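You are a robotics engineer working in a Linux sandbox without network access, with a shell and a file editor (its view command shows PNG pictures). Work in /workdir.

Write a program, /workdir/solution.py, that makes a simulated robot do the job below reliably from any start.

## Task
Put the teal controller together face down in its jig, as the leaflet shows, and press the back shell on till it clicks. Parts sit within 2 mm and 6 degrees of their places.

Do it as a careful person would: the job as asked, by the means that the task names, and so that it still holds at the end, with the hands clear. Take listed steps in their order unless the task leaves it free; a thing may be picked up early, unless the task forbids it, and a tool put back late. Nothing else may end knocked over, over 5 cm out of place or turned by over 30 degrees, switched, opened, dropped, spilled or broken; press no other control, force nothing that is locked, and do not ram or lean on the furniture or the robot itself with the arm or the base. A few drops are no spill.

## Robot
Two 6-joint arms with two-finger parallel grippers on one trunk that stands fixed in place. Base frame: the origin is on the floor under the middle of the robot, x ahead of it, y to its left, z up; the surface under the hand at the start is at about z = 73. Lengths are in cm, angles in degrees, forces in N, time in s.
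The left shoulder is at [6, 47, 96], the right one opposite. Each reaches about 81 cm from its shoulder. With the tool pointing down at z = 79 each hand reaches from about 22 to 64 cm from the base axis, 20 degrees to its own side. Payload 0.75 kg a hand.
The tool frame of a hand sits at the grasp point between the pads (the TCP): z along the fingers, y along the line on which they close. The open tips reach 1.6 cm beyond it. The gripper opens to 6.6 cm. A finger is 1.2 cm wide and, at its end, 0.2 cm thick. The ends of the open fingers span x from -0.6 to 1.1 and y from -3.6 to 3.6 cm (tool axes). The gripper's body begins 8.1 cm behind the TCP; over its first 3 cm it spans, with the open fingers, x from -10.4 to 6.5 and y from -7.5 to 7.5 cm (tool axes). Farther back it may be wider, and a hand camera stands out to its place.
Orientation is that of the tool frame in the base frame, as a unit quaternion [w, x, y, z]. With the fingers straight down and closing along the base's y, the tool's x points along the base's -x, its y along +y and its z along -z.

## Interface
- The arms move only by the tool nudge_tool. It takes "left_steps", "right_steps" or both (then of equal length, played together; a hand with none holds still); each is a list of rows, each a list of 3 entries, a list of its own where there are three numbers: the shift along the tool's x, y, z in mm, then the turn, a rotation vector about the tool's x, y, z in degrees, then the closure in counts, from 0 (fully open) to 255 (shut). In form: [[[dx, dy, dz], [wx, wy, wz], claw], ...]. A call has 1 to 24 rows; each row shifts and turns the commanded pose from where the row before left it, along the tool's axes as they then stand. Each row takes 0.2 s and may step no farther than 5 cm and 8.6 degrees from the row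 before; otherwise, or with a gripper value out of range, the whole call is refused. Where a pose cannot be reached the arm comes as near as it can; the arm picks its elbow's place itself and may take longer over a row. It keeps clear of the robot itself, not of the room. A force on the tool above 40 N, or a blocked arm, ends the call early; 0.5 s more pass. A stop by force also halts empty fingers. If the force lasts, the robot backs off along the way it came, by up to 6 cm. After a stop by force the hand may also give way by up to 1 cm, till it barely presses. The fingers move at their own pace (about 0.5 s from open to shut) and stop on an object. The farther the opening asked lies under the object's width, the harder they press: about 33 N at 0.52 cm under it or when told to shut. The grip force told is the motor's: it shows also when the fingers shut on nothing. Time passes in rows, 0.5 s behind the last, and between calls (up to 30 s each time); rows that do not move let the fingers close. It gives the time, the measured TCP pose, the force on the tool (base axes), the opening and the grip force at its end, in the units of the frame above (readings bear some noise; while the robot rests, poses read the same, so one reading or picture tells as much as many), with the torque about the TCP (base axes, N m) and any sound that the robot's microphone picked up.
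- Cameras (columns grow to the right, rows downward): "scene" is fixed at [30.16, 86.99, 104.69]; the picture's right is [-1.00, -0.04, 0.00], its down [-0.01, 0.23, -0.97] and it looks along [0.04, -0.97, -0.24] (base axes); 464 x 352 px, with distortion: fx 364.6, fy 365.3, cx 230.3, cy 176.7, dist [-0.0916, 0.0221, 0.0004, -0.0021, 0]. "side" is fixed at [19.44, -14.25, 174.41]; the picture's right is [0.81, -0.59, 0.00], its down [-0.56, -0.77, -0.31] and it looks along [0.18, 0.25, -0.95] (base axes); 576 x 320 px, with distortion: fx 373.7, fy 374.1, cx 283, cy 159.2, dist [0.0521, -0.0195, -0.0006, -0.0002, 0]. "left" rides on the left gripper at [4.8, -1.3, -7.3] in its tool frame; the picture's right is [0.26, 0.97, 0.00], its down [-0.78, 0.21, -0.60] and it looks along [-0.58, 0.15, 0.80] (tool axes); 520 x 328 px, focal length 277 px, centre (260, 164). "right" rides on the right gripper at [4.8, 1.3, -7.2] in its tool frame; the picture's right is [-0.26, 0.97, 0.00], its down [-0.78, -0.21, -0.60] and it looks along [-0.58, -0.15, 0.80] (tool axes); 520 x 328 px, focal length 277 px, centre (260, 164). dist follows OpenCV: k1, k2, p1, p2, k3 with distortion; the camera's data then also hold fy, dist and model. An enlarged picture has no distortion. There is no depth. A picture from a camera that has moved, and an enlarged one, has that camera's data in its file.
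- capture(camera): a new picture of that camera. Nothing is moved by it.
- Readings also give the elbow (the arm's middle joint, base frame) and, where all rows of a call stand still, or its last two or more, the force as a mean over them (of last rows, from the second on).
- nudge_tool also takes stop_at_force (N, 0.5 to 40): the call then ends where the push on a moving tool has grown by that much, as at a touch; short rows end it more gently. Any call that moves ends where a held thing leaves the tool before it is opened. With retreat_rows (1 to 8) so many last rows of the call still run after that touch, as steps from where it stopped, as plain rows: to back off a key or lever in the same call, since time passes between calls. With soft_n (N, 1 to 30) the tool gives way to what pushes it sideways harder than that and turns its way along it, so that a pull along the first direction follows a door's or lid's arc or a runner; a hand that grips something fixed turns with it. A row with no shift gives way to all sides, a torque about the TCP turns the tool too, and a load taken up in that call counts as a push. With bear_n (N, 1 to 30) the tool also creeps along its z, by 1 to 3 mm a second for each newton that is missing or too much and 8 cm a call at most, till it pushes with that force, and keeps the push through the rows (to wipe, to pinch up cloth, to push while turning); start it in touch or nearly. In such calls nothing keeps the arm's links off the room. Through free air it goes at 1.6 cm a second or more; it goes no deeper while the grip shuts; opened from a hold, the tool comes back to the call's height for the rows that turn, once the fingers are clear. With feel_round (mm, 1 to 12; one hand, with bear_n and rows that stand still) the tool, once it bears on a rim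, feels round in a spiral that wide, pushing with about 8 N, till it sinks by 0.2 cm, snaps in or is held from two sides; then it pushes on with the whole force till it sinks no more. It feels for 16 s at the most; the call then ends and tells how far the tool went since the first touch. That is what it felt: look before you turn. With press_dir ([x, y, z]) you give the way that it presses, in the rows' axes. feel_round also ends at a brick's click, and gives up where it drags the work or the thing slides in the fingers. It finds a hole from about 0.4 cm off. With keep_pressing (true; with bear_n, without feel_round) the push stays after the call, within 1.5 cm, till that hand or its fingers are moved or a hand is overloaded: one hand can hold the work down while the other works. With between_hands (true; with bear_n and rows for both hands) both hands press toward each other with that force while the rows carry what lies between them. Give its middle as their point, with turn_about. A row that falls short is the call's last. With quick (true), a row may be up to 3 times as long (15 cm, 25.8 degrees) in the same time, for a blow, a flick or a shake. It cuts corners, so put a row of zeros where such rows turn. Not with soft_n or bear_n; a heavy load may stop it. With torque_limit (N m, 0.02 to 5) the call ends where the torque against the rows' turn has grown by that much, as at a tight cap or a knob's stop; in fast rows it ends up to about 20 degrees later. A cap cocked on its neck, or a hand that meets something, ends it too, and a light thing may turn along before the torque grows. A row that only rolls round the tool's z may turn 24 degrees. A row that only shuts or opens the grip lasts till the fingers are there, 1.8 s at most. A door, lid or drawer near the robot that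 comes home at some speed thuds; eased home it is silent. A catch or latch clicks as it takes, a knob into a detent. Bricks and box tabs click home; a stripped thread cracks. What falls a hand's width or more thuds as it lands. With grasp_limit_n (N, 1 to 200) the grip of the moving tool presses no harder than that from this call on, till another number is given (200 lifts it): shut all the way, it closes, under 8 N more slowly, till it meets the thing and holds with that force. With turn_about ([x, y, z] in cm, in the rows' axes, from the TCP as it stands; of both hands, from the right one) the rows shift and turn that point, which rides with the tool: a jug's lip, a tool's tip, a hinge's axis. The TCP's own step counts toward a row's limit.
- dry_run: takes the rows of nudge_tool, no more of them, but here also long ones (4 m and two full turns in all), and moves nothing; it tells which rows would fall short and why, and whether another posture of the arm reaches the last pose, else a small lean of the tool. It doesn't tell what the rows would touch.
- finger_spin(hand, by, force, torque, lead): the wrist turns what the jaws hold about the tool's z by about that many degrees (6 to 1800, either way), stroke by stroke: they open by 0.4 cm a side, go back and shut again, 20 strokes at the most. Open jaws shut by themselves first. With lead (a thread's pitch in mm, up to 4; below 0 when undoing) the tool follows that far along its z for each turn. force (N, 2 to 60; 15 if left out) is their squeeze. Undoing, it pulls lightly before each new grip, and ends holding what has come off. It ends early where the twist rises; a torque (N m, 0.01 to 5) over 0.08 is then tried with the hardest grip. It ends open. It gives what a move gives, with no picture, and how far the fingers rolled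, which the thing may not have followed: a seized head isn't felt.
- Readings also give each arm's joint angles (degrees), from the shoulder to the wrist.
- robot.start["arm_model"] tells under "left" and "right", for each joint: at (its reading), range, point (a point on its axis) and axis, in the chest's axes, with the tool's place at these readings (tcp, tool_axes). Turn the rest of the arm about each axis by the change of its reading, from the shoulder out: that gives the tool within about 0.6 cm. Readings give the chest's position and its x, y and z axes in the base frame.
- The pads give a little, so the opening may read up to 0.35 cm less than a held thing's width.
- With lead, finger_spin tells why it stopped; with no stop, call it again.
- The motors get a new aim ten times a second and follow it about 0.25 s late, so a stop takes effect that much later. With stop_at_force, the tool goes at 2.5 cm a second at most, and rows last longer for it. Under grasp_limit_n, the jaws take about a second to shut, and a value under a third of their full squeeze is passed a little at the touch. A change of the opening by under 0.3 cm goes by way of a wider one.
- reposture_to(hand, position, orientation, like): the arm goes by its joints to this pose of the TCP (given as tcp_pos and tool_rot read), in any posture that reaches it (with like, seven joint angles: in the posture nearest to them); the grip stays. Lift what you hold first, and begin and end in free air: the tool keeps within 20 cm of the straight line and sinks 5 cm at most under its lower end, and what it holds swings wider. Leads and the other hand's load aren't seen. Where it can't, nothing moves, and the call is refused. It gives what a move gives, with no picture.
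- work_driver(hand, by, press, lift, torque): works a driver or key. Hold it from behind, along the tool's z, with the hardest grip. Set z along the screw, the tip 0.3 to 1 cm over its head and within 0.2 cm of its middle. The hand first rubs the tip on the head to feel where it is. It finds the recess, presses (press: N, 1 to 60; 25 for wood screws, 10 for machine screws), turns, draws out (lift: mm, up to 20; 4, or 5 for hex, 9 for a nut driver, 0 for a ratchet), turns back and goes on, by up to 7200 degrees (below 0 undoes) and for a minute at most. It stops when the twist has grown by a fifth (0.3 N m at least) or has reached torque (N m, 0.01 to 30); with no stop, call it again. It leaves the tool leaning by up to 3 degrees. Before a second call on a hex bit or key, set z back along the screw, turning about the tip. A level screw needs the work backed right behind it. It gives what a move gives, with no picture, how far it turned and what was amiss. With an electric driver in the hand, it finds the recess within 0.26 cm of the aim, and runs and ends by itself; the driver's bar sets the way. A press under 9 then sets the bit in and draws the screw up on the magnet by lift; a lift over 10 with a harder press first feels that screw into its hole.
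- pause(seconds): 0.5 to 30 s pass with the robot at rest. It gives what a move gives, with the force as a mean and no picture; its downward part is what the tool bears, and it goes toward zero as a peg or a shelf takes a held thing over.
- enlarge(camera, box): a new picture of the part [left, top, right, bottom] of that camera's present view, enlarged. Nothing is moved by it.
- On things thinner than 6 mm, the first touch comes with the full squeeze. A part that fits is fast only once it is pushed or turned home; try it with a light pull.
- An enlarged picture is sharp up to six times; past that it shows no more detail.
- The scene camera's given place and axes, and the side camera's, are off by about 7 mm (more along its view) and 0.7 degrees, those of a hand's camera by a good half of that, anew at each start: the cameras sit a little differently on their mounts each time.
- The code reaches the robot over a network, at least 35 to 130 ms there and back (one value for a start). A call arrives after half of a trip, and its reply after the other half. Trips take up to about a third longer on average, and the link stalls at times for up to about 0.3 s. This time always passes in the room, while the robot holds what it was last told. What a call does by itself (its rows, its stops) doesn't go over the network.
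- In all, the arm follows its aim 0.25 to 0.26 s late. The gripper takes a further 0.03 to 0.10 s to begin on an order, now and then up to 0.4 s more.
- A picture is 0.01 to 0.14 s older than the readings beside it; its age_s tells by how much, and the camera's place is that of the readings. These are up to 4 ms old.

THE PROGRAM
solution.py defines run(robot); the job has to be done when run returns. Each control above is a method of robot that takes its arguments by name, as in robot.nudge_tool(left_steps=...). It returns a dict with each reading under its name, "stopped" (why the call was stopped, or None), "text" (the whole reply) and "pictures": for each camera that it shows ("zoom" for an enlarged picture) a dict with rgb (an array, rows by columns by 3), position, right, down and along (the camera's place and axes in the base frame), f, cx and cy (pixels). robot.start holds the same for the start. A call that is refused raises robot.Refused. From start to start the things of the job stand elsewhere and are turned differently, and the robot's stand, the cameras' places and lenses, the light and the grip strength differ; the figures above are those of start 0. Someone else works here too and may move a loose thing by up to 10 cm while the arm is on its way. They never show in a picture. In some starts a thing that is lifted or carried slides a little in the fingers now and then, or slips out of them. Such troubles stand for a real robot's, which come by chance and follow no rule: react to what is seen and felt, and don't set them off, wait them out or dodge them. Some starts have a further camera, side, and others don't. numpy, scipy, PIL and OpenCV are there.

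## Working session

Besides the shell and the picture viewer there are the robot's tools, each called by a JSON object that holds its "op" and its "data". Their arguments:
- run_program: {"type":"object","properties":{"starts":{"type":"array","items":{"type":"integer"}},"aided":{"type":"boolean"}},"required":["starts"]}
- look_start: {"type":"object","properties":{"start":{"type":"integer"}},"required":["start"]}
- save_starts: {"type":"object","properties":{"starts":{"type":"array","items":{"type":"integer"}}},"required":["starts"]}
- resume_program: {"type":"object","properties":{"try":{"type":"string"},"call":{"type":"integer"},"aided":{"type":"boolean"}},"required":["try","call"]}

Start 0 reads:
time_s: 0.0
left_tcp_pos: [37.93, 17.4, 100.05]
left_tool_rot: [-0.005, 0.002, 1.0, 0.005]
left_ft_force: [-0.1, -0.3, 0.3]
left_wrist_torque: [0.0, 0.03, -0.01]
left_opening: 6.61
left_finger_force: 0.0
left_joint angles: [42.8, 16.1, 0.0, 80.0, 0.0, 84.8, 42.6]
left_elbow: [16.31, 37.52, 123.21]
right_tcp_pos: [33.87, -9.77, 103.43]
right_tool_rot: [-0.005, -0.003, 1.0, -0.007]
right_ft_force: [0.2, -0.2, -0.2]
right_wrist_torque: [0.02, 0.0, -0.01]
right_opening: 6.61
right_finger_force: 0.2
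right_joint angles: [53.2, 22.4, 0.0, 63.9, 0.0, 94.7, 52.8]
right_elbow: [16.09, -33.41, 121.49]
chest position: [0.01, -0.0, 95.99]
chest axes: [[1.0, 0.0, 0.0], [0.0, 1.0, 0.0], [0.0, 0.0, 1.0]]
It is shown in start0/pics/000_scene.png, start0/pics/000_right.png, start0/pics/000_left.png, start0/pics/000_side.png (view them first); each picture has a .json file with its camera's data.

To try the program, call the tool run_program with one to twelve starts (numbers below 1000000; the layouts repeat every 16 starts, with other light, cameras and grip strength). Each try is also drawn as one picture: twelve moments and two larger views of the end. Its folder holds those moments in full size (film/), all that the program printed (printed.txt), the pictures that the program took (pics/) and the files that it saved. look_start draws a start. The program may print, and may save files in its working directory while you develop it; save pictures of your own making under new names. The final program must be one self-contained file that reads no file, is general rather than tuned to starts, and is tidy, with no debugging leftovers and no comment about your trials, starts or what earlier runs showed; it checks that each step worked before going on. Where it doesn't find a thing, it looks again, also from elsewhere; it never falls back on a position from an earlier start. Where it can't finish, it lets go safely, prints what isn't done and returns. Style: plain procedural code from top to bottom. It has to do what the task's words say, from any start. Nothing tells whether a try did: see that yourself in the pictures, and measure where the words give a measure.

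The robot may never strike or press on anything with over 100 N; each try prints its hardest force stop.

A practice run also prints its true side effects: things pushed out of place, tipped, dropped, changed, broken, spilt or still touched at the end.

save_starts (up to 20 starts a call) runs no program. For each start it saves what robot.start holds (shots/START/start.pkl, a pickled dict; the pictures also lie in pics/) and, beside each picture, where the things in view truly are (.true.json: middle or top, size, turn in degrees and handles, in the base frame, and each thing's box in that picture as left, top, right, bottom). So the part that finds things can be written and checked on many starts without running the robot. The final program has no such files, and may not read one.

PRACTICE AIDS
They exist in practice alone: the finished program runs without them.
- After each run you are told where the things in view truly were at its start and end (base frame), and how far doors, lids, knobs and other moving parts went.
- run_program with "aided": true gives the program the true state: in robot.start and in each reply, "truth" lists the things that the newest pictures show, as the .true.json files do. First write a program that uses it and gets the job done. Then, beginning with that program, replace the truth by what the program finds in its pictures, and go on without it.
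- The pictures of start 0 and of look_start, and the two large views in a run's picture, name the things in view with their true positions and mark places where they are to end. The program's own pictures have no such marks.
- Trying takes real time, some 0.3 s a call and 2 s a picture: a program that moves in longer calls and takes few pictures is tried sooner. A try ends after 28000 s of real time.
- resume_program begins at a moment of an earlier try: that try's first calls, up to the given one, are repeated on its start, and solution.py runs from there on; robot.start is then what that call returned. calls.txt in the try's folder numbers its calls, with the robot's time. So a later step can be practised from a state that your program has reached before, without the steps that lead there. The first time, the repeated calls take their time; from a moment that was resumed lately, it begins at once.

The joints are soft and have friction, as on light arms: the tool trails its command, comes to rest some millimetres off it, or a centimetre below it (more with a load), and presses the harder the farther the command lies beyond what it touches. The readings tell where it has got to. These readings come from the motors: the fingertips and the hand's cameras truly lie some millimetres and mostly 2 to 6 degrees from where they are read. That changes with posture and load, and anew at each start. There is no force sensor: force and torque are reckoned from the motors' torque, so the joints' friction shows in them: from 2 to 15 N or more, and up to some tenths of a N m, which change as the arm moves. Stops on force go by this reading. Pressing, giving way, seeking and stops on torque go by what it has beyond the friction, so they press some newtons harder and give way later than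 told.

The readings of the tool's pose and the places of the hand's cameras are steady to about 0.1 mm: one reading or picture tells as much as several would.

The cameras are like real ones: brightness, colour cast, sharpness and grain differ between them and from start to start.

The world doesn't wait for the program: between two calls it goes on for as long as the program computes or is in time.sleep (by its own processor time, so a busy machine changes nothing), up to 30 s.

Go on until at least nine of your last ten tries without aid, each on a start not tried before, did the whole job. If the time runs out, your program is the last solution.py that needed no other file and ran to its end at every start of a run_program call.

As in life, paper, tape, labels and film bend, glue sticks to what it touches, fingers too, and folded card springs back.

```bash
cd /workdir; ls -laR . | head -60; for f in start0/pics/*.json; do echo $f; cat $f; echo; done; nproc; free -g; python3 -V
```

```text
.:
total 16
drwxr-xr-x  4 agent agent 4096 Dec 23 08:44 .
drwxr-xr-x 22 root  root  4096 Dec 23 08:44 ..
drwxr-xr-x  2 agent agent 4096 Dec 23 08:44 pics
drwxr-xr-x  3 agent agent 4096 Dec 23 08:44 start0

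./pics:
total 8
drwxr-xr-x 2 agent agent 4096 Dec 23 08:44 .
drwxr-xr-x 4 agent agent 4096 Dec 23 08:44 ..

./start0:
total 12
drwxr-xr-x 3 agent agent 4096 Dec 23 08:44 .
drwxr-xr-x 4 agent agent 4096 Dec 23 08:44 ..
drwxr-xr-x 2 agent agent 4096 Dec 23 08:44 pics

./start0/pics:
total 1084
drwxr-xr-x 2 agent agent   4096 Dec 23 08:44 .
drwxr-xr-x 3 agent agent   4096 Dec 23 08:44 ..
-rw-r--r-- 1 agent agent    194 Jan  1  1970 000_left.json
-rw-r--r-- 1 agent agent 234627 Jan  1  1970 000_left.png
-rw-r--r-- 1 agent agent    195 Jan  1  1970 000_right.json
-rw-r--r-- 1 agent agent 281041 Jan  1  1970 000_right.png
-rw-r--r-- 1 agent agent    273 Jan  1  1970 000_scene.json
-rw-r--r-- 1 agent agent 252561 Jan  1  1970 000_scene.png
-rw-r--r-- 1 agent agent    277 Jan  1  1970 000_side.json
-rw-r--r-- 1 agent agent 308023 Jan  1  1970 000_side.png
start0/pics/000_left.json
{"position": [33.0, 15.99, 107.34], "right": [-0.2531, 0.9673, 0.0124], "down": [0.7827, 0.1972, 0.5904], "along": [0.5687, 0.1591, -0.8069], "f": 276.7, "cx": 260.0, "cy": 164.0, "age_s": 0.04}
start0/pics/000_right.json
{"position": [29.06, -8.44, 110.7], "right": [0.2509, 0.9679, -0.0163], "down": [0.7823, -0.1929, 0.5923], "along": [0.57, -0.1613, -0.8056], "f": 276.7, "cx": 260.0, "cy": 164.0, "age_s": 0.023}
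start0/pics/000_scene.json
{"position": [30.16, 86.99, 104.69], "right": [-0.9991, -0.0427, 0.0], "down": [-0.01, 0.2349, -0.972], "along": [0.0415, -0.9711, -0.2351], "f": 364.6, "cx": 230.3, "cy": 176.7, "fy": 365.3, "dist": [-0.0916, 0.0221, 0.0004, -0.0021, 0], "model": "radial", "age_s": 0.046}
start0/pics/000_side.json
{"position": [19.44, -14.25, 174.41], "right": [0.8085, -0.5885, 0.0], "down": [-0.5604, -0.7698, -0.3056], "along": [0.1798, 0.2471, -0.9522], "f": 373.7, "cx": 283.0, "cy": 159.2, "fy": 374.1, "dist": [0.0521, -0.0195, -0.0006, -0.0002, 0], "model": "radial", "age_s": 0.029}
2
               total        used        free      shared  buff/cache   available
Mem:               3           0           3           0           0           3
Swap:              0           0           0
Python 3.13.15
```

View /workdir/start0/pics/000_scene.png

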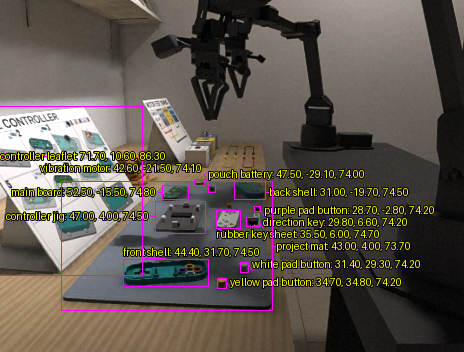

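View /workdir/start0/pics/000_right.png

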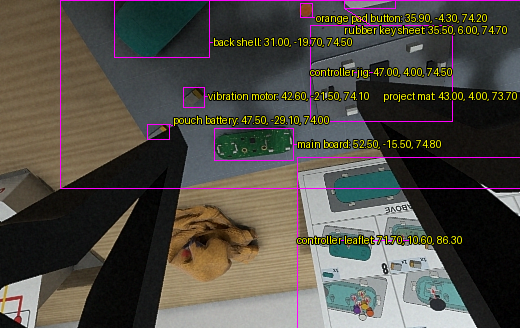

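View /workdir/start0/pics/000_left.png

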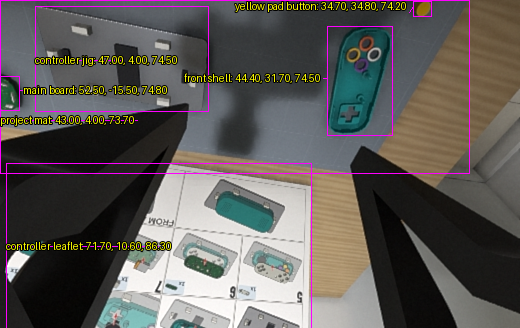

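View /workdir/start0/pics/000_side.png

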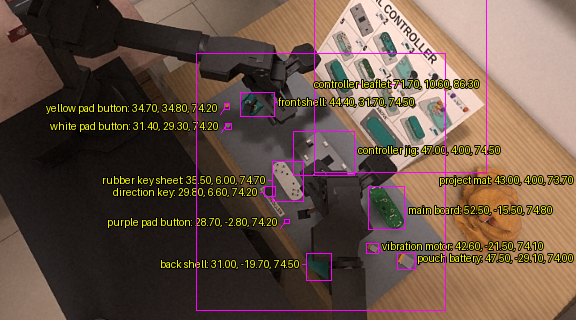

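{"op": "save_starts", "data": {"starts": [0,1,2,3,4,5,6,7,8,9,10,11,12,13,14,15]}}

```text
shots/0: start.pkl, pics/000_scene.true.json, pics/000_right.true.json, pics/000_left.true.json, pics/000_side.true.json
shots/1: start.pkl, pics/000_scene.true.json, pics/000_right.true.json, pics/000_left.true.json, pics/000_side.true.json
shots/2: start.pkl, pics/000_scene.true.json, pics/000_right.true.json, pics/000_left.true.json, pics/000_side.true.json
shots/3: start.pkl, pics/000_scene.true.json, pics/000_right.true.json, pics/000_left.true.json, pics/000_side.true.json
shots/4: start.pkl, pics/000_scene.true.json, pics/000_right.true.json, pics/000_left.true.json, pics/000_side.true.json
shots/5: start.pkl, pics/000_scene.true.json, pics/000_right.true.json, pics/000_left.true.json, pics/000_side.true.json
shots/6: start.pkl, pics/000_scene.true.json, pics/000_right.true.json, pics/000_left.true.json, pics/000_side.true.json
shots/7: start.pkl, pics/000_scene.true.json, pics/000_right.true.json, pics/000_left.true.json, pics/000_side.true.json
shots/8: start.pkl, pics/000_scene.true.json, pics/000_right.true.json, pics/000_left.true.json, pics/000_side.true.json
shots/9: start.pkl, pics/000_scene.true.json, pics/000_right.true.json, pics/000_left.true.json, pics/000_side.true.json
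shots/10: start.pkl, pics/000_scene.true.json, pics/000_right.true.json, pics/000_left.true.json, pics/000_side.true.json
shots/11: start.pkl, pics/000_scene.true.json, pics/000_right.true.json, pics/000_left.true.json, pics/000_side.true.json
shots/12: start.pkl, pics/000_scene.true.json, pics/000_right.true.json, pics/000_left.true.json, pics/000_side.true.json
shots/13: start.pkl, pics/000_scene.true.json, pics/000_right.true.json, pics/000_left.true.json, pics/000_side.true.json
shots/14: start.pkl, pics/000_scene.true.json, pics/000_right.true.json, pics/000_left.true.json, pics/000_side.true.json
shots/15: start.pkl, pics/000_scene.true.json, pics/000_right.true.json, pics/000_left.true.json, pics/000_side.true.json
```

```bash
cd /workdir; cat > solution.py <<'EOF'
def run(robot):
    print({k:v for k,v in robot.start.items() if k!='pictures'})
    r=robot.enlarge(camera='scene',box=[0,100,160,280]); print(r['text'])
    if 'side' in robot.start['pictures']:
        robot.enlarge(camera='side',box=[300,0,490,170])
        robot.enlarge(camera='side',box=[310,0,410,80])
        robot.enlarge(camera='side',box=[350,40,450,120])
        robot.enlarge(camera='side',box=[390,70,490,150])
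    robot.enlarge(camera='left',box=[80,160,320,328])
    robot.enlarge(camera='left',box=[300,10,420,140])
    robot.enlarge(camera='left',box=[20,0,220,120])
    robot.enlarge(camera='right',box=[290,150,520,328])
EOF
ls -R shots | head -40
```

```text
shots:
0
1
10
11
12
13
14
15
2
3
4
5
6
7
8
9

shots/0:
pics
start.pkl

shots/0/pics:
000_left.json
000_left.png
000_left.true.json
000_right.json
000_right.png
000_right.true.json
000_scene.json
000_scene.png
000_scene.true.json
000_side.json
000_side.png
000_side.true.json

shots/1:
pics
start.pkl
```

{"op": "run_program", "data": {"starts": [0], "aided": true}}

```text
start 0: the program ran to its end; ended at 1 s after 9 calls; force stops 0; side effects: none; picture: runs/002_start0/film.png
truly, at the start (base frame, cm): controller jig middle [47.0, 4.0, 74.5], turned -90.0 degrees; front shell middle [44.4, 31.7, 74.5], turned 12.0 degrees; orange pad button middle [35.9, -4.3, 74.2], turned -67.0 degrees; white pad button middle [31.4, 29.3, 74.2], turned 97.0 degrees; purple pad button middle [28.7, -2.8, 74.2], turned 150.0 degrees; yellow pad button middle [34.7, 34.8, 74.2], turned -3.0 degrees; direction key middle [29.8, 6.6, 74.2], turned 160.0 degrees; rubber key sheet middle [35.5, 6.0, 74.7], turned -94.0 degrees; main board middle [52.5, -15.5, 74.8], turned -97.0 degrees; pouch battery middle [47.5, -29.1, 74.0], turned 110.0 degrees; vibration motor middle [42.6, -21.5, 74.1], turned 112.0 degrees; back shell middle [31.0, -19.7, 74.5], turned -66.0 degrees; project mat middle [43.0, 4.0, 73.7], turned -90.0 degrees; controller leaflet middle [71.7, 10.6, 86.3], turned -93.0 degrees
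truly, at the end (base frame, cm): controller jig middle [47.0, 4.0, 74.5], turned -90.0 degrees; front shell middle [44.4, 31.7, 74.5], turned 12.0 degrees; orange pad button middle [35.9, -4.3, 74.2], turned -67.0 degrees; white pad button middle [31.4, 29.3, 74.2], turned 97.0 degrees; purple pad button middle [28.7, -2.8, 74.2], turned 150.0 degrees; yellow pad button middle [34.7, 34.8, 74.2], turned -3.0 degrees; direction key middle [29.8, 6.6, 74.2], turned 160.0 degrees; rubber key sheet middle [35.5, 6.0, 74.7], turned -94.0 degrees; main board middle [52.5, -15.5, 74.8], turned -97.0 degrees; pouch battery middle [47.5, -29.1, 74.0], turned 110.0 degrees; vibration motor middle [42.6, -21.5, 74.1], turned 112.0 degrees; back shell middle [31.0, -19.7, 74.5], turned -66.0 degrees; project mat middle [43.0, 4.0, 73.7], turned -90.0 degrees; controller leaflet middle [71.7, 10.6, 86.3], turned -93.0 degrees
9, 2.9, 1.2], 'yaw': 160.0, 'tilt': 0, 'foot_top_z': [73.6, 74.8]}, {'name': 'rubber key sheet', 'centre': [35.5, 6.0, 74.7], 'size': [12.0, 4.4, 0.4], 'yaw': -94.0, 'tilt': 0, 'foot_top_z': [74.5, 74.9]}, {'name': 'main board', 'centre': [52.5, -15.5, 74.8], 'size': [12.6, 4.8, 0.5], 'yaw': -97.0, 'tilt': 0, 'foot_top_z': [74.5, 75.0]}, {'name': 'pouch battery', 'centre': [47.5, -29.1, 74.0], 'size': [3.6, 2.6, 0.8], 'yaw': 110.0, 'tilt': 0, 'foot_top_z': [73.6, 74.4]}, {'name': 'vibration motor', 'centre': [42.6, -21.5, 74.1], 'size': [2.6, 1.4, 1.0], 'yaw': 112.0, 'tilt': 0, 'foot_top_z': [73.6, 74.6]}, {'name': 'back shell', 'centre': [31.0, -19.7, 74.5], 'size': [14.0, 5.8, 1.7], 'yaw': -66.0, 'tilt': 0, 'foot_top_z': [73.6, 75.3]}, {'name': 'project mat', 'centre': [43.0, 4.0, 73.7], 'size': [72.0, 32.0, 1.5], 'yaw': -90.0, 'tilt': 0, 'foot_top_z': [73.0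, 74.5]}, {'name': 'controller leaflet', 'centre': [71.7, 10.6, 86.3], 'size': [42.0, 19.3, 26.5], 'yaw': -93.0, 'tilt': 0, 'foot_top_z': [73.0, 99.5]}], 'arm_model': {'left': {'at': [42.85, 16.05, 0.01, 80.01, 0.01, 84.85, 42.64], 'range': [[-175.0, 175.0], [-104.0, 70.0], [0.0, 0.0], [2.0, 178.0], [-175.0, 175.0], [-105.0, 126.0], [-175.0, 175.0]], 'point': [[6.0, 47.0, -4.8], [6.0, 47.0, 0.0], [6.0, 47.0, 0.0], [16.28, 37.47, 27.18], [30.86, 23.94, 25.07], [38.15, 17.18, 24.02], [38.03, 17.29, 13.54]], 'axis': [[0.0, 0.0, -1.0], [0.6801, 0.7332, 0.0], [0.0, 0.0, 0.0], [0.6801, 0.7332, 0.0], [-0.7291, 0.6763, 0.1056], [0.6801, 0.7332, -0.0001], [0.0117, -0.0107, 0.9999]], 'slides': [False, False, False, False, False, False, False], 'tcp': [37.92, 17.39, 4.04], 'tool_axes': [[-0.9999, 0.0028, 0.0109], [0.0029, 0.9999, 0.0107], [-0.0109, 0.0107, -0.9999]]}, 'right': {'at': [53.19, 22.38, 0.0, 63.9, 0.01, 94.7, 52.85], 'range': [[-175.0, 175.0], [-104.0, 70.0], [0.0, 0.0], [2.0, 178.0], [-175.0, 175.0], [-105.0, 126.0], [-175.0, 175.0]], 'point': [[6.0, -47.0, -4.81], [6.0, -47.0, 0.0], [6.0, -47.0, 0.0], [16.14, -33.45, 25.47], [28.1, -17.47, 26.77], [34.08, -9.48, 27.42], [33.97, -9.62, 16.95]], 'axis': [[0.0, 0.0, 1.0], [-0.8006, 0.5992, 0.0], [0.0, 0.0, 0.0], [-0.8006, 0.5992, 0.0], [0.5979, 0.7989, 0.0649], [-0.8006, 0.5992, 0.0002], [-0.0104, -0.0137, -0.9999]], 'slides': [False, False, False, False, False, False, False], 'tcp': [33.88, -9.75, 7.45], 'tool_axes': [[-0.9999, -0.0051, 0.0097], [-0.0052, 0.9999, -0.0136], [-0.0096, -0.0137, -0.9999]]}}}
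1.90 times; it has an f, cx and cy of its own
```

```bash
cd /workdir; cat shots/0/pics/000_scene.true.json; echo; python3 -c "
import pickle
s=pickle.load(open('shots/0/start.pkl','rb'))
for k,v in s.items():
    if k=='pictures':
        for c,p in v.items(): print(c,{a:(b if a!='rgb' else b.shape) for a,b in p.items()})
    else: print(k,v)
"; pip list 2>/dev/null
```

```text
{"time_s": 0.0, "things": [{"name": "controller jig", "centre": [47.0, 4.0, 74.5], "size": [17.6, 9.2, 1.9], "yaw": -90.0, "tilt": 0, "foot_top_z": [73.6, 75.5], "box": [155, 201, 205, 233]}, {"name": "front shell", "centre": [44.4, 31.7, 74.5], "size": [14.0, 5.8, 1.9], "yaw": 12.0, "tilt": 0, "foot_top_z": [73.6, 75.5], "box": [123, 259, 208, 286]}, {"name": "orange pad button", "centre": [35.9, -4.3, 74.2], "size": [1.4, 1.4, 1.2], "yaw": -67.0, "tilt": 0, "foot_top_z": [73.6, 74.8]}, {"name": "white pad button", "centre": [31.4, 29.3, 74.2], "size": [1.4, 1.4, 1.2], "yaw": 97.0, "tilt": 0, "foot_top_z": [73.6, 74.8], "box": [240, 262, 248, 272]}, {"name": "purple pad button", "centre": [28.7, -2.8, 74.2], "size": [1.4, 1.4, 1.2], "yaw": 150.0, "tilt": 0, "foot_top_z": [73.6, 74.8], "box": [254, 206, 260, 211]}, {"name": "yellow pad button", "centre": [34.7, 34.8, 74.2], "size": [1.4, 1.4, 1.2], "yaw": -3.0, "tilt": 0, "foot_top_z": [73.6, 74.8], "box": [217, 278, 226, 288]}, {"name": "direction key", "centre": [29.8, 6.6, 74.2], "size": [2.9, 2.9, 1.2], "yaw": 160.0, "tilt": 0, "foot_top_z": [73.6, 74.8], "box": [246, 217, 259, 226]}, {"name": "rubber key sheet", "centre": [35.5, 6.0, 74.7], "size": [12.0, 4.4, 0.4], "yaw": -94.0, "tilt": 0, "foot_top_z": [74.5, 74.9], "box": [216, 210, 240, 228]}, {"name": "main board", "centre": [52.5, -15.5, 74.8], "size": [12.6, 4.8, 0.5], "yaw": -97.0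, "tilt": 0, "foot_top_z": [74.5, 75.0], "box": [162, 185, 188, 199]}, {"name": "pouch battery", "centre": [47.5, -29.1, 74.0], "size": [3.6, 2.6, 0.8], "yaw": 110.0, "tilt": 0, "foot_top_z": [73.6, 74.4], "box": [194, 179, 204, 185]}, {"name": "vibration motor", "centre": [42.6, -21.5, 74.1], "size": [2.6, 1.4, 1.0], "yaw": 112.0, "tilt": 0, "foot_top_z": [73.6, 74.6], "box": [208, 185, 215, 192]}, {"name": "back shell", "centre": [31.0, -19.7, 74.5], "size": [14.0, 5.8, 1.7], "yaw": -66.0, "tilt": 0, "foot_top_z": [73.6, 75.3], "box": [234, 181, 265, 199]}, {"name": "project mat", "centre": [43.0, 4.0, 73.7], "size": [72.0, 32.0, 1.5], "yaw": -90.0, "tilt": 0, "foot_top_z": [73.0, 74.5], "box": [61, 181, 272, 310]}, {"name": "controller leaflet", "centre": [71.7, 10.6, 86.3], "size": [42.0, 19.3, 26.5], "yaw": -93.0, "tilt": 0, "foot_top_z": [73.0, 99.5], "box": [-12, 106, 142, 275]}]}
stopped None
text time_s: 0.0
left_tcp_pos: [37.93, 17.4, 100.05]
left_tool_rot: [-0.005, 0.002, 1.0, 0.005]
left_ft_force: [-0.1, -0.3, 0.3]
left_wrist_torque: [0.0, 0.03, -0.01]
left_opening: 6.61
left_finger_force: 0.0
left_joint angles: [42.8, 16.1, 0.0, 80.0, 0.0, 84.8, 42.6]
left_elbow: [16.31, 37.52, 123.21]
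right_tcp_pos: [33.87, -9.77, 103.43]
right_tool_rot: [-0.005, -0.003, 1.0, -0.007]
right_ft_force: [0.2, -0.2, -0.2]
right_wrist_torque: [0.02, 0.0, -0.01]
right_opening: 6.61
right_finger_force: 0.2
right_joint angles: [53.2, 22.4, 0.0, 63.9, 0.0, 94.7, 52.8]
right_elbow: [16.09, -33.41, 121.49]
chest position: [0.01, -0.0, 95.99]
chest axes: [[1.0, 0.0, 0.0], [0.0, 1.0, 0.0], [0.0, 0.0, 1.0]]
time_s 0.0
left_tcp_pos [37.93, 17.4, 100.05]
left_tool_rot [-0.005, 0.002, 1.0, 0.005]
left_ft_force [-0.1, -0.3, 0.3]
left_wrist_torque [0.0, 0.03, -0.01]
left_opening 6.61
left_finger_force 0.0
left_joint angles [42.8, 16.1, 0.0, 80.0, 0.0, 84.8, 42.6]
left_elbow [16.31, 37.52, 123.21]
right_tcp_pos [33.87, -9.77, 103.43]
right_tool_rot [-0.005, -0.003, 1.0, -0.007]
right_ft_force [0.2, -0.2, -0.2]
right_wrist_torque [0.02, 0.0, -0.01]
right_opening 6.61
right_finger_force 0.2
right_joint angles [53.2, 22.4, 0.0, 63.9, 0.0, 94.7, 52.8]
right_elbow [16.09, -33.41, 121.49]
chest position [0.01, -0.0, 95.99]
chest axes [[1.0, 0.0, 0.0], [0.0, 1.0, 0.0], [0.0, 0.0, 1.0]]
scene {'position': array([ 30.16,  86.99, 104.69]), 'right': array([-0.9991, -0.0427,  0.    ]), 'down': array([-0.01  ,  0.2349, -0.972 ]), 'along': array([ 0.0415, -0.9711, -0.2351]), 'f': 364.6, 'cx': 230.3, 'cy': 176.7, 'fy': 365.3, 'dist': array([-0.0916,  0.0221,  0.0004, -0.0021,  0.    ]), 'model': 'radial', 'age_s': 0.046, 'rgb': (352, 464, 3)}
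right {'position': array([ 29.06,  -8.44, 110.7 ]), 'right': array([ 0.2509,  0.9679, -0.0163]), 'down': array([ 0.7823, -0.1929,  0.5923]), 'along': array([ 0.57  , -0.1613, -0.8056]), 'f': 276.7, 'cx': 260.0, 'cy': 164.0, 'age_s': 0.023, 'rgb': (328, 520, 3)}
left {'position': array([ 33.  ,  15.99, 107.34]), 'right': array([-0.2531,  0.9673,  0.0124]), 'down': array([0.7827, 0.1972, 0.5904]), 'along': array([ 0.5687,  0.1591, -0.8069]), 'f': 276.7, 'cx': 260.0, 'cy': 164.0, 'age_s': 0.04, 'rgb': (328, 520, 3)}
side {'position': array([ 19.44, -14.25, 174.41]), 'right': array([ 0.8085, -0.5885,  0.    ]), 'down': array([-0.5604, -0.7698, -0.3056]), 'along': array([ 0.1798,  0.2471, -0.9522]), 'f': 373.7, 'cx': 283.0, 'cy': 159.2, 'fy': 374.1, 'dist': array([ 0.0521, -0.0195, -0.0006, -0.0002,  0.    ]), 'model': 'radial', 'age_s': 0.029, 'rgb': (320, 576, 3)}
arm_model {'left': {'at': [42.85, 16.05, 0.01, 80.01, 0.01, 84.85, 42.64], 'range': [[-175.0, 175.0], [-104.0, 70.0], [0.0, 0.0], [2.0, 178.0], [-175.0, 175.0], [-105.0, 126.0], [-175.0, 175.0]], 'point': [[6.0, 47.0, -4.8], [6.0, 47.0, 0.0], [6.0, 47.0, 0.0], [16.28, 37.47, 27.18], [30.86, 23.94, 25.07], [38.15, 17.18, 24.02], [38.03, 17.29, 13.54]], 'axis': [[0.0, 0.0, -1.0], [0.6801, 0.7332, 0.0], [0.0, 0.0, 0.0], [0.6801, 0.7332, 0.0], [-0.7291, 0.6763, 0.1056], [0.6801, 0.7332, -0.0001], [0.0117, -0.0107, 0.9999]], 'slides': [False, False, False, False, False, False, False], 'tcp': [37.92, 17.39, 4.04], 'tool_axes': [[-0.9999, 0.0028, 0.0109], [0.0029, 0.9999, 0.0107], [-0.0109, 0.0107, -0.9999]]}, 'right': {'at': [53.19, 22.38, 0.0, 63.9, 0.01, 94.7, 52.85], 'range': [[-175.0, 175.0], [-104.0, 70.0], [0.0, 0.0], [2.0, 178.0], [-175.0, 175.0], [-105.0, 126.0], [-175.0, 175.0]], 'point': [[6.0, -47.0, -4.81],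 [6.0, -47.0, 0.0], [6.0, -47.0, 0.0], [16.14, -33.45, 25.47], [28.1, -17.47, 26.77], [34.08, -9.48, 27.42], [33.97, -9.62, 16.95]], 'axis': [[0.0, 0.0, 1.0], [-0.8006, 0.5992, 0.0], [0.0, 0.0, 0.0], [-0.8006, 0.5992, 0.0], [0.5979, 0.7989, 0.0649], [-0.8006, 0.5992, 0.0002], [-0.0104, -0.0137, -0.9999]], 'slides': [False, False, False, False, False, False, False], 'tcp': [33.88, -9.75, 7.45], 'tool_axes': [[-0.9999, -0.0051, 0.0097], [-0.0052, 0.9999, -0.0136], [-0.0096, -0.0137, -0.9999]]}}
```

```bash
cd /workdir; ls -R runs; cat runs/002_start0/calls.txt; python3 -c "
import cv2,scipy,numpy,PIL
print(cv2.__version__,scipy.__version__,numpy.__version__,PIL.__version__)
import glob
for f in sorted(glob.glob('runs/002_start0/pics/*.png')): print(f,cv2.imread(f).shape)
"; python3 -c "import matplotlib" ; python3 -c "import torch"; python3 -c "import sklearn"; which gcc g++ cc
```

```text
runs:
002_start0

runs/002_start0:
calls.txt
film
film.png
pics
printed.txt
solution.py

runs/002_start0/film:
00_0s.png
01_0s.png
02_0s.png
03_0s.png
04_0s.png
05_0s.png
06_1s.png
07_1s.png
08_1s.png
09_1s.png
10_1s.png
11_1s.png

runs/002_start0/pics:
000_left.json
000_left.png
000_right.json
000_right.png
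000_scene.json
000_scene.png
000_side.json
000_side.png
001_zoom.json
001_zoom.png
002_zoom.json
002_zoom.png
003_zoom.json
003_zoom.png
004_zoom.json
004_zoom.png
005_zoom.json
005_zoom.png
006_zoom.json
006_zoom.png
007_zoom.json
007_zoom.png
008_zoom.json
008_zoom.png
009_zoom.json
009_zoom.png
1 0.1 s enlarge
2 0.2 s enlarge
3 0.3 s enlarge
4 0.4 s enlarge
5 0.5 s enlarge
6 0.5 s enlarge
7 0.6 s enlarge
8 0.7 s enlarge
9 0.8 s enlarge
4.12.0 1.16.1 2.3.5 12.3.0
runs/002_start0/pics/000_left.png (328, 520, 3)
runs/002_start0/pics/000_right.png (328, 520, 3)
runs/002_start0/pics/000_scene.png (352, 464, 3)
runs/002_start0/pics/000_side.png (320, 576, 3)
runs/002_start0/pics/001_zoom.png (354, 464, 3)
runs/002_start0/pics/002_zoom.png (320, 576, 3)
runs/002_start0/pics/003_zoom.png (320, 576, 3)
runs/002_start0/pics/004_zoom.png (320, 576, 3)
runs/002_start0/pics/005_zoom.png (320, 576, 3)
runs/002_start0/pics/006_zoom.png (328, 520, 3)
runs/002_start0/pics/007_zoom.png (328, 520, 3)
runs/002_start0/pics/008_zoom.png (328, 520, 3)
runs/002_start0/pics/009_zoom.png (328, 520, 3)Traceback (most recent call last):
  File "<string>", line 1, in <module>
    import matplotlib
ModuleNotFoundError: No module named 'matplotlib'
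Traceback (most recent call last):
  File "<string>", line 1, in <module>
    import torch
ModuleNotFoundError: No module named 'torch'
Traceback (most recent call last):
  File "<string>", line 1, in <module>
    import sklearn
ModuleNotFoundError: No module named 'sklearn'
which: no gcc in (/usr/local/sbin:/usr/local/bin:/usr/sbin:/usr/bin:/sbin:/bin)
which: no g++ in (/usr/local/sbin:/usr/local/bin:/usr/sbin:/usr/bin:/sbin:/bin)
which: no cc in (/usr/local/sbin:/usr/local/bin:/usr/sbin:/usr/bin:/sbin:/bin)
```

View /workdir/runs/002_start0/film.png

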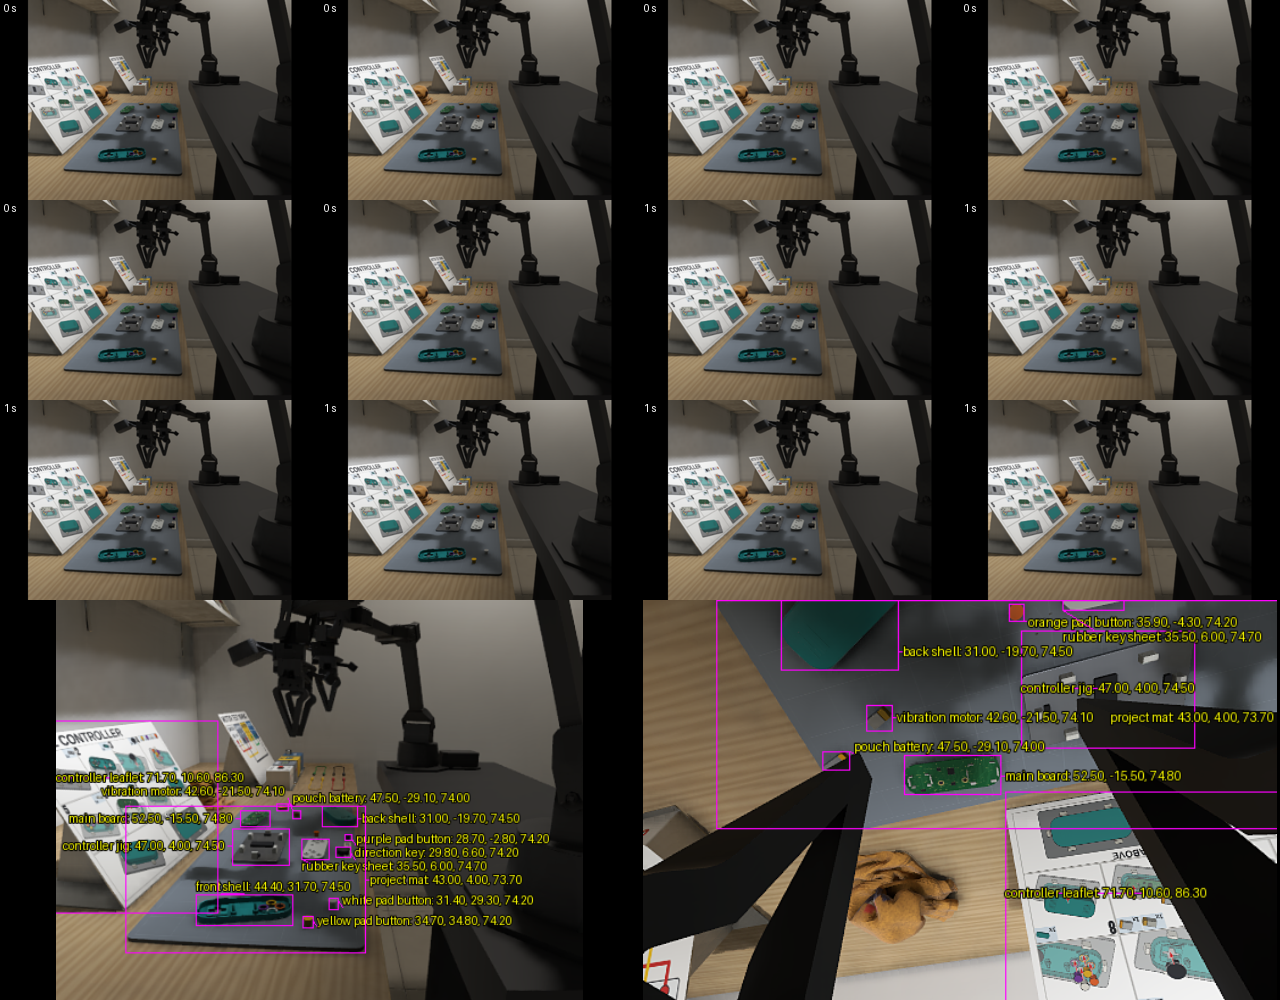

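```bash
cd /workdir; cat > mont.py <<'EOF'
import sys,cv2,numpy as np
def mont(ims,cols=3,scale=1.0,labels=None):
    ims=[cv2.imread(i) if isinstance(i,str) else i for i in ims]
    ims=[cv2.resize(i,None,fx=scale,fy=scale,interpolation=cv2.INTER_CUBIC if scale>1 else cv2.INTER_AREA) if scale!=1 else i for i in ims]
    h=max(i.shape[0] for i in ims);w=max(i.shape[1] for i in ims)
    rows=(len(ims)+cols-1)//cols
    out=np.zeros((rows*h,cols*w,3),np.uint8)
    for k,i in enumerate(ims):
        if i.ndim==2: i=cv2.cvtColor(i,cv2.COLOR_GRAY2BGR)
        y,x=k//cols*h,k%cols*w
        out[y:y+i.shape[0],x:x+i.shape[1]]=i
        if labels: cv2.putText(out,str(labels[k]),(x+3,y+12),0,0.42,(0,255,255),1)
    return out
if __name__=='__main__':
    o,c,s=sys.argv[1],int(sys.argv[2]),float(sys.argv[3])
    fs=sys.argv[4:]
    cv2.imwrite(o,mont(fs,c,s,[f.split('/')[-3][-10:]+'/'+f.split('/')[-1][:-4] if f.count('/')>1 else f for f in fs]))
EOF
mkdir -p v; python3 mont.py v/a.png 3 1 runs/002_start0/pics/00[1-9]_zoom.png
```

```text
(no output)
```

View /workdir/v/a.png

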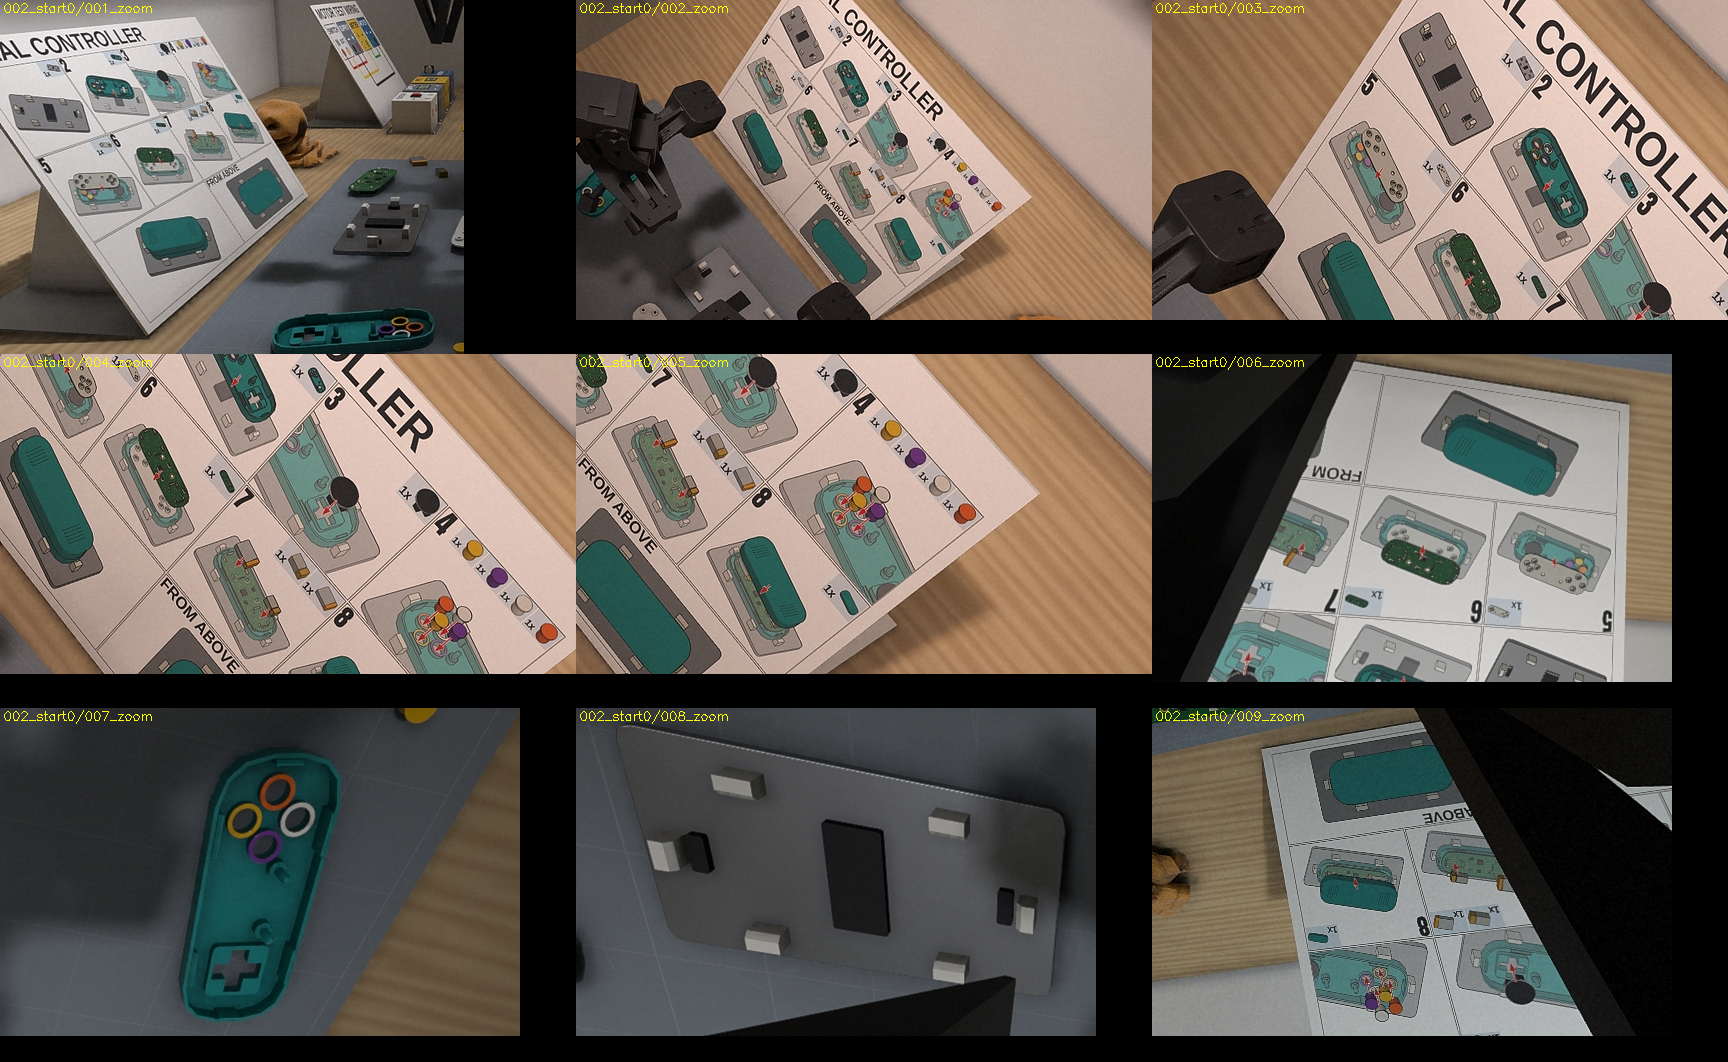

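```bash
cd /workdir; python3 mont.py v/a.png 4 1 shots/{0..15}/pics/000_scene.png; cat > lay.py <<'EOF'
import json,glob,pickle
for s in range(16):
    T={}
    for f in glob.glob(f'shots/{s}/pics/*.true.json'):
        for t in json.load(open(f))['things']: T[t['name']]=t
    st=pickle.load(open(f'shots/{s}/start.pkl','rb'))
    print(s,list(st['pictures']),st['left_tcp_pos'],st['right_tcp_pos'],st['chest position'],st['pictures']['scene']['position'],st['pictures']['left']['f'],st['pictures']['left']['rgb'].shape)
    print('   ','; '.join(f"{n[:12]} {t['centre'][0]:.0f},{t['centre'][1]:.0f},{t['centre'][2]} {t['yaw']:.0f}" for n,t in T.items()))
EOF
python3 lay.py
```

```text
0 ['scene', 'right', 'left', 'side'] [37.93, 17.4, 100.05] [33.87, -9.77, 103.43] [0.01, -0.0, 95.99] [ 30.16  86.99 104.69] 276.7 (328, 520, 3)
    controller j 47,4,74.5 -90; front shell 44,32,74.5 12; orange pad b 36,-4,74.2 -67; white pad bu 31,29,74.2 97; purple pad b 29,-3,74.2 150; yellow pad b 35,35,74.2 -3; direction ke 30,7,74.2 160; rubber key s 36,6,74.7 -94; main board 52,-16,74.8 -97; pouch batter 48,-29,74.0 110; vibration mo 43,-22,74.1 112; back shell 31,-20,74.5 -66; project mat 43,4,73.7 -90; controller l 72,11,86.3 -93
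1 ['scene', 'right', 'left', 'side'] [34.12, 24.02, 103.86] [35.04, -3.92, 101.42] [0.01, -0.0, 96.01] [  6.27  94.19 123.81] 276.7 (328, 520, 3)
    controller j 58,23,74.5 -83; front shell 59,44,74.5 -95; orange pad b 34,29,74.2 -47; white pad bu 33,16,74.2 -56; purple pad b 48,34,74.2 85; yellow pad b 44,34,74.2 -111; direction ke 47,22,74.2 85; rubber key s 40,21,74.7 -94; main board 58,-0,74.8 -97; pouch batter 50,-13,74.0 87; vibration mo 43,10,74.1 -14; back shell 41,-6,74.5 120; project mat 48,19,73.7 -90
2 ['scene', 'right', 'left', 'side'] [33.43, 11.13, 99.42] [37.55, -18.15, 97.82] [-0.01, 0.01, 96.0] [ 23.47  67.26 113.17] 276.7 (328, 520, 3)
    controller j 57,-6,74.5 107; front shell 57,16,74.5 -176; orange pad b 46,22,74.2 78; white pad bu 51,8,74.2 149; purple pad b 44,3,74.2 -37; yellow pad b 30,10,73.6 91; direction ke 45,14,74.2 93; rubber key s 40,-9,74.7 -94; main board 58,-30,74.8 -97; pouch batter 50,-21,74.0 85; vibration mo 53,-44,74.1 -168; back shell 36,-28,74.5 95; project mat 48,-11,73.7 -90; controller l 78,-10,86.3 -89
3 ['scene', 'right', 'left', 'side'] [33.0, 12.55, 104.3] [32.27, -14.23, 102.82] [0.02, -0.0, 96.0] [ 17.04  69.75 121.43] 276.7 (328, 520, 3)
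    controller j 52,-6,74.5 -90; front shell 58,13,74.5 -84; orange pad b 36,22,74.2 168; white pad bu 50,20,74.2 -149; purple pad b 38,29,74.2 75; yellow pad b 36,6,74.2 23; direction ke 32,-8,74.1 -84; rubber key s 40,-4,74.7 -94; main board 58,-26,74.8 -97; pouch batter 60,-6,74.0 -31; vibration mo 36,-14,74.1 -36; back shell 50,-32,74.5 -91; project mat 48,-6,73.7 -90
4 ['scene', 'right', 'left', 'side'] [27.52, 8.83, 105.75] [38.24, -23.18, 103.14] [-0.0, -0.01, 96.0] [ 68.99  70.92 109.64] 276.7 (328, 520, 3)
    controller j 47,-6,74.5 -90; front shell 44,9,74.5 4; orange pad b 38,25,74.2 -31; white pad bu 32,27,74.2 -180; purple pad b 29,-4,74.2 -15; yellow pad b 35,18,74.2 -51; direction ke 33,10,74.2 -94; rubber key s 36,-4,74.7 -94; main board 52,-26,74.8 -97; pouch batter 47,-38,74.0 -2; vibration mo 51,-37,74.1 57; back shell 31,-26,74.5 124; project mat 43,-6,73.7 -90; controller l 70,-0,86.3 -90
5 ['scene', 'right', 'left', 'side'] [37.37, 18.57, 98.72] [38.09, -16.93, 99.12] [0.0, 0.0, 96.03] [  6.73  77.82 116.4 ] 276.7 (328, 520, 3)
    controller j 47,-6,74.5 -90; front shell 54,22,74.5 165; orange pad b 33,19,74.2 132; white pad bu 27,4,74.2 15; purple pad b 37,28,74.2 -26; yellow pad b 42,19,74.2 15; direction ke 56,-8,74.2 -166; rubber key s 36,-4,74.7 -94; main board 52,-26,74.8 -97; pouch batter 31,9,74.0 -125; vibration mo 45,-20,74.1 -146; back shell 33,-34,74.5 -108; project mat 43,-6,73.7 -90; controller l 70,-10,86.3 -91
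6 ['scene', 'right', 'left', 'side'] [41.87, 29.93, 97.57] [34.33, -7.83, 100.0] [-0.01, -0.01, 96.02] [ 11.67 -74.21 119.61] 276.7 (328, 520, 3)
    controller j 53,7,74.5 91; front shell 36,31,74.5 -125; orange pad b 52,25,74.2 -70; white pad bu 54,29,74.2 55; purple pad b 34,-2,74.2 34; yellow pad b 60,-2,74.2 91; direction ke 48,27,74.2 3; rubber key s 40,1,74.7 -94; main board 58,-20,74.8 -97; pouch batter 34,-17,74.0 161; vibration mo 45,-10,74.1 73; back shell 36,-28,74.5 63; project mat 48,-1,73.7 -90
7 ['scene', 'right', 'left', 'side'] [28.74, 0.13, 94.27] [32.06, -33.97, 102.22] [-0.01, -0.01, 95.99] [ 19.36 -83.97 122.66] 276.7 (328, 520, 3)
    controller j 47,-11,74.5 -90; front shell 34,23,74.5 -49; orange pad b 44,12,74.2 53; white pad bu 30,-13,74.2 -178; purple pad b 39,-18,74.2 168; yellow pad b 41,1,74.2 24; direction ke 32,9,74.2 47; rubber key s 36,-9,74.7 -94; main board 52,-30,74.8 -97; pouch batter 43,-41,74.0 -34; vibration mo 29,-32,74.1 -152; back shell 41,-29,74.5 -95; project mat 43,-11,73.7 -90
8 ['scene', 'right', 'left', 'side'] [30.41, 18.1, 107.42] [34.23, -8.23, 99.85] [-0.0, -0.01, 96.0] [  6.37  70.87 122.11] 276.7 (328, 520, 3)
    controller j 54,-8,74.5 94; front shell 51,23,74.5 41; orange pad b 46,-4,74.2 -81; white pad bu 34,14,74.2 157; purple pad b 36,-20,74.2 -44; yellow pad b 62,-4,74.2 95; direction ke 55,10,74.2 92; rubber key s 40,-4,74.7 -94; main board 58,-26,74.8 -97; pouch batter 50,9,74.0 163; vibration mo 37,-15,74.1 -57; back shell 37,-31,74.5 -142; project mat 48,-6,73.7 -90
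9 ['scene', 'right', 'left', 'side'] [33.48, 11.16, 104.83] [31.09, -16.78, 105.66] [0.01, 0.01, 95.99] [  7.7  -88.5  114.02] 276.7 (328, 520, 3)
    controller j 47,-6,74.5 -90; front shell 53,17,74.5 -77; orange pad b 31,5,74.2 148; white pad bu 27,-8,74.2 -57; purple pad b 40,16,74.2 -122; yellow pad b 46,8,74.2 35; direction ke 29,21,74.2 -177; rubber key s 36,-4,74.7 -94; main board 52,-26,74.8 -97; pouch batter 44,-27,74.0 -20; vibration mo 34,-15,74.1 -150; back shell 33,-34,74.5 35; project mat 43,-6,73.7 -90
10 ['scene', 'right', 'left', 'side'] [32.24, 14.4, 101.06] [32.07, -14.51, 103.15] [-0.01, -0.02, 96.01] [ 21.74  71.71 107.5 ] 276.7 (328, 520, 3)
    controller j 55,-8,74.5 -80; front shell 59,11,74.5 -102; orange pad b 46,-23,74.2 25; white pad bu 32,-0,74.2 -69; purple pad b 36,19,74.2 28; yellow pad b 30,-4,73.6 -104; direction ke 46,18,74.2 -17; rubber key s 40,-4,74.7 -94; main board 58,-26,74.8 -97; pouch batter 36,6,74.0 148; vibration mo 50,-37,74.1 -61; back shell 40,-35,74.5 88; project mat 48,-6,73.7 -90
11 ['scene', 'right', 'left', 'side'] [32.25, 14.4, 101.45] [26.59, -11.31, 107.34] [-0.02, 0.01, 96.01] [ 11.59 -80.72 106.86] 276.7 (328, 520, 3)
    controller j 57,-6,74.5 -90; front shell 55,23,74.5 102; orange pad b 39,21,74.2 -97; white pad bu 44,24,74.2 74; purple pad b 41,-7,74.2 171; yellow pad b 67,-13,74.2 106; direction ke 46,6,74.2 6; rubber key s 46,-4,74.7 -94; main board 62,-26,74.8 -97; pouch batter 38,-17,74.0 -49; vibration mo 45,-35,74.1 46; back shell 45,-28,74.5 -177; project mat 53,-6,73.7 -90
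12 ['scene', 'right', 'left', 'side'] [33.01, 12.56, 102.7] [36.33, -20.47, 99.98] [-0.0, 0.01, 96.01] [ 18.63  74.01 123.4 ] 276.7 (328, 520, 3)
    controller j 46,4,74.5 -102; front shell 45,25,74.5 101; orange pad b 28,-12,74.2 -142; white pad bu 37,13,74.2 -153; purple pad b 52,18,74.2 13; yellow pad b 30,17,74.2 -177; direction ke 56,0,74.2 -23; rubber key s 36,-4,74.7 -94; main board 52,-26,74.8 -97; pouch batter 51,-36,74.0 -118; vibration mo 35,-15,74.1 -108; back shell 34,-30,74.5 -162; project mat 43,-6,73.7 -90; controller l 72,4,86.3 -87
13 ['scene', 'right', 'left', 'side'] [34.59, 6.32, 97.08] [34.58, -23.42, 106.31] [0.0, 0.0, 95.99] [ 21.82  73.52 111.72] 276.7 (328, 520, 3)
    controller j 52,-11,74.5 -90; front shell 58,8,74.5 -84; orange pad b 42,12,74.2 21; white pad bu 32,18,74.2 -54; purple pad b 32,13,74.2 43; yellow pad b 44,18,74.2 -122; direction ke 32,3,74.0 -101; rubber key s 40,-9,74.7 -94; main board 58,-30,74.8 -97; pouch batter 52,-41,74.0 158; vibration mo 45,-42,74.1 116; back shell 35,-34,74.5 87; project mat 48,-11,73.7 -90
14 ['scene', 'right', 'left', 'side'] [32.33, 14.23, 101.77] [32.46, -13.8, 102.09] [0.0, 0.01, 96.0] [ 20.39  80.88 106.33] 276.7 (328, 520, 3)
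    controller j 52,-1,74.5 -90; front shell 43,31,74.5 -172; orange pad b 60,26,74.2 94; white pad bu 33,-3,74.2 24; purple pad b 41,-8,74.2 117; yellow pad b 50,21,74.2 -77; direction ke 33,22,74.2 -155; rubber key s 40,1,74.7 -94; main board 58,-20,74.8 -97; pouch batter 46,-17,74.0 20; vibration mo 64,-25,74.0 -38; back shell 54,-33,74.5 163; project mat 48,-1,73.7 -90
15 ['scene', 'right', 'left', 'side'] [31.36, 16.3, 105.28] [31.72, -15.55, 105.72] [0.02, 0.02, 95.99] [ 21.65  74.52 121.36] 276.7 (328, 520, 3)
    controller j 52,-1,74.5 -90; front shell 58,18,74.5 -84; orange pad b 38,25,74.2 166; white pad bu 46,27,74.2 87; purple pad b 43,10,74.2 100; yellow pad b 52,28,74.2 -19; direction ke 31,-2,74.0 -29; rubber key s 40,1,74.7 -94; main board 58,-20,74.8 -97; pouch batter 40,-28,74.0 107; vibration mo 38,-8,74.1 -19; back shell 38,-17,74.5 -161; project mat 48,-1,73.7 -90
```

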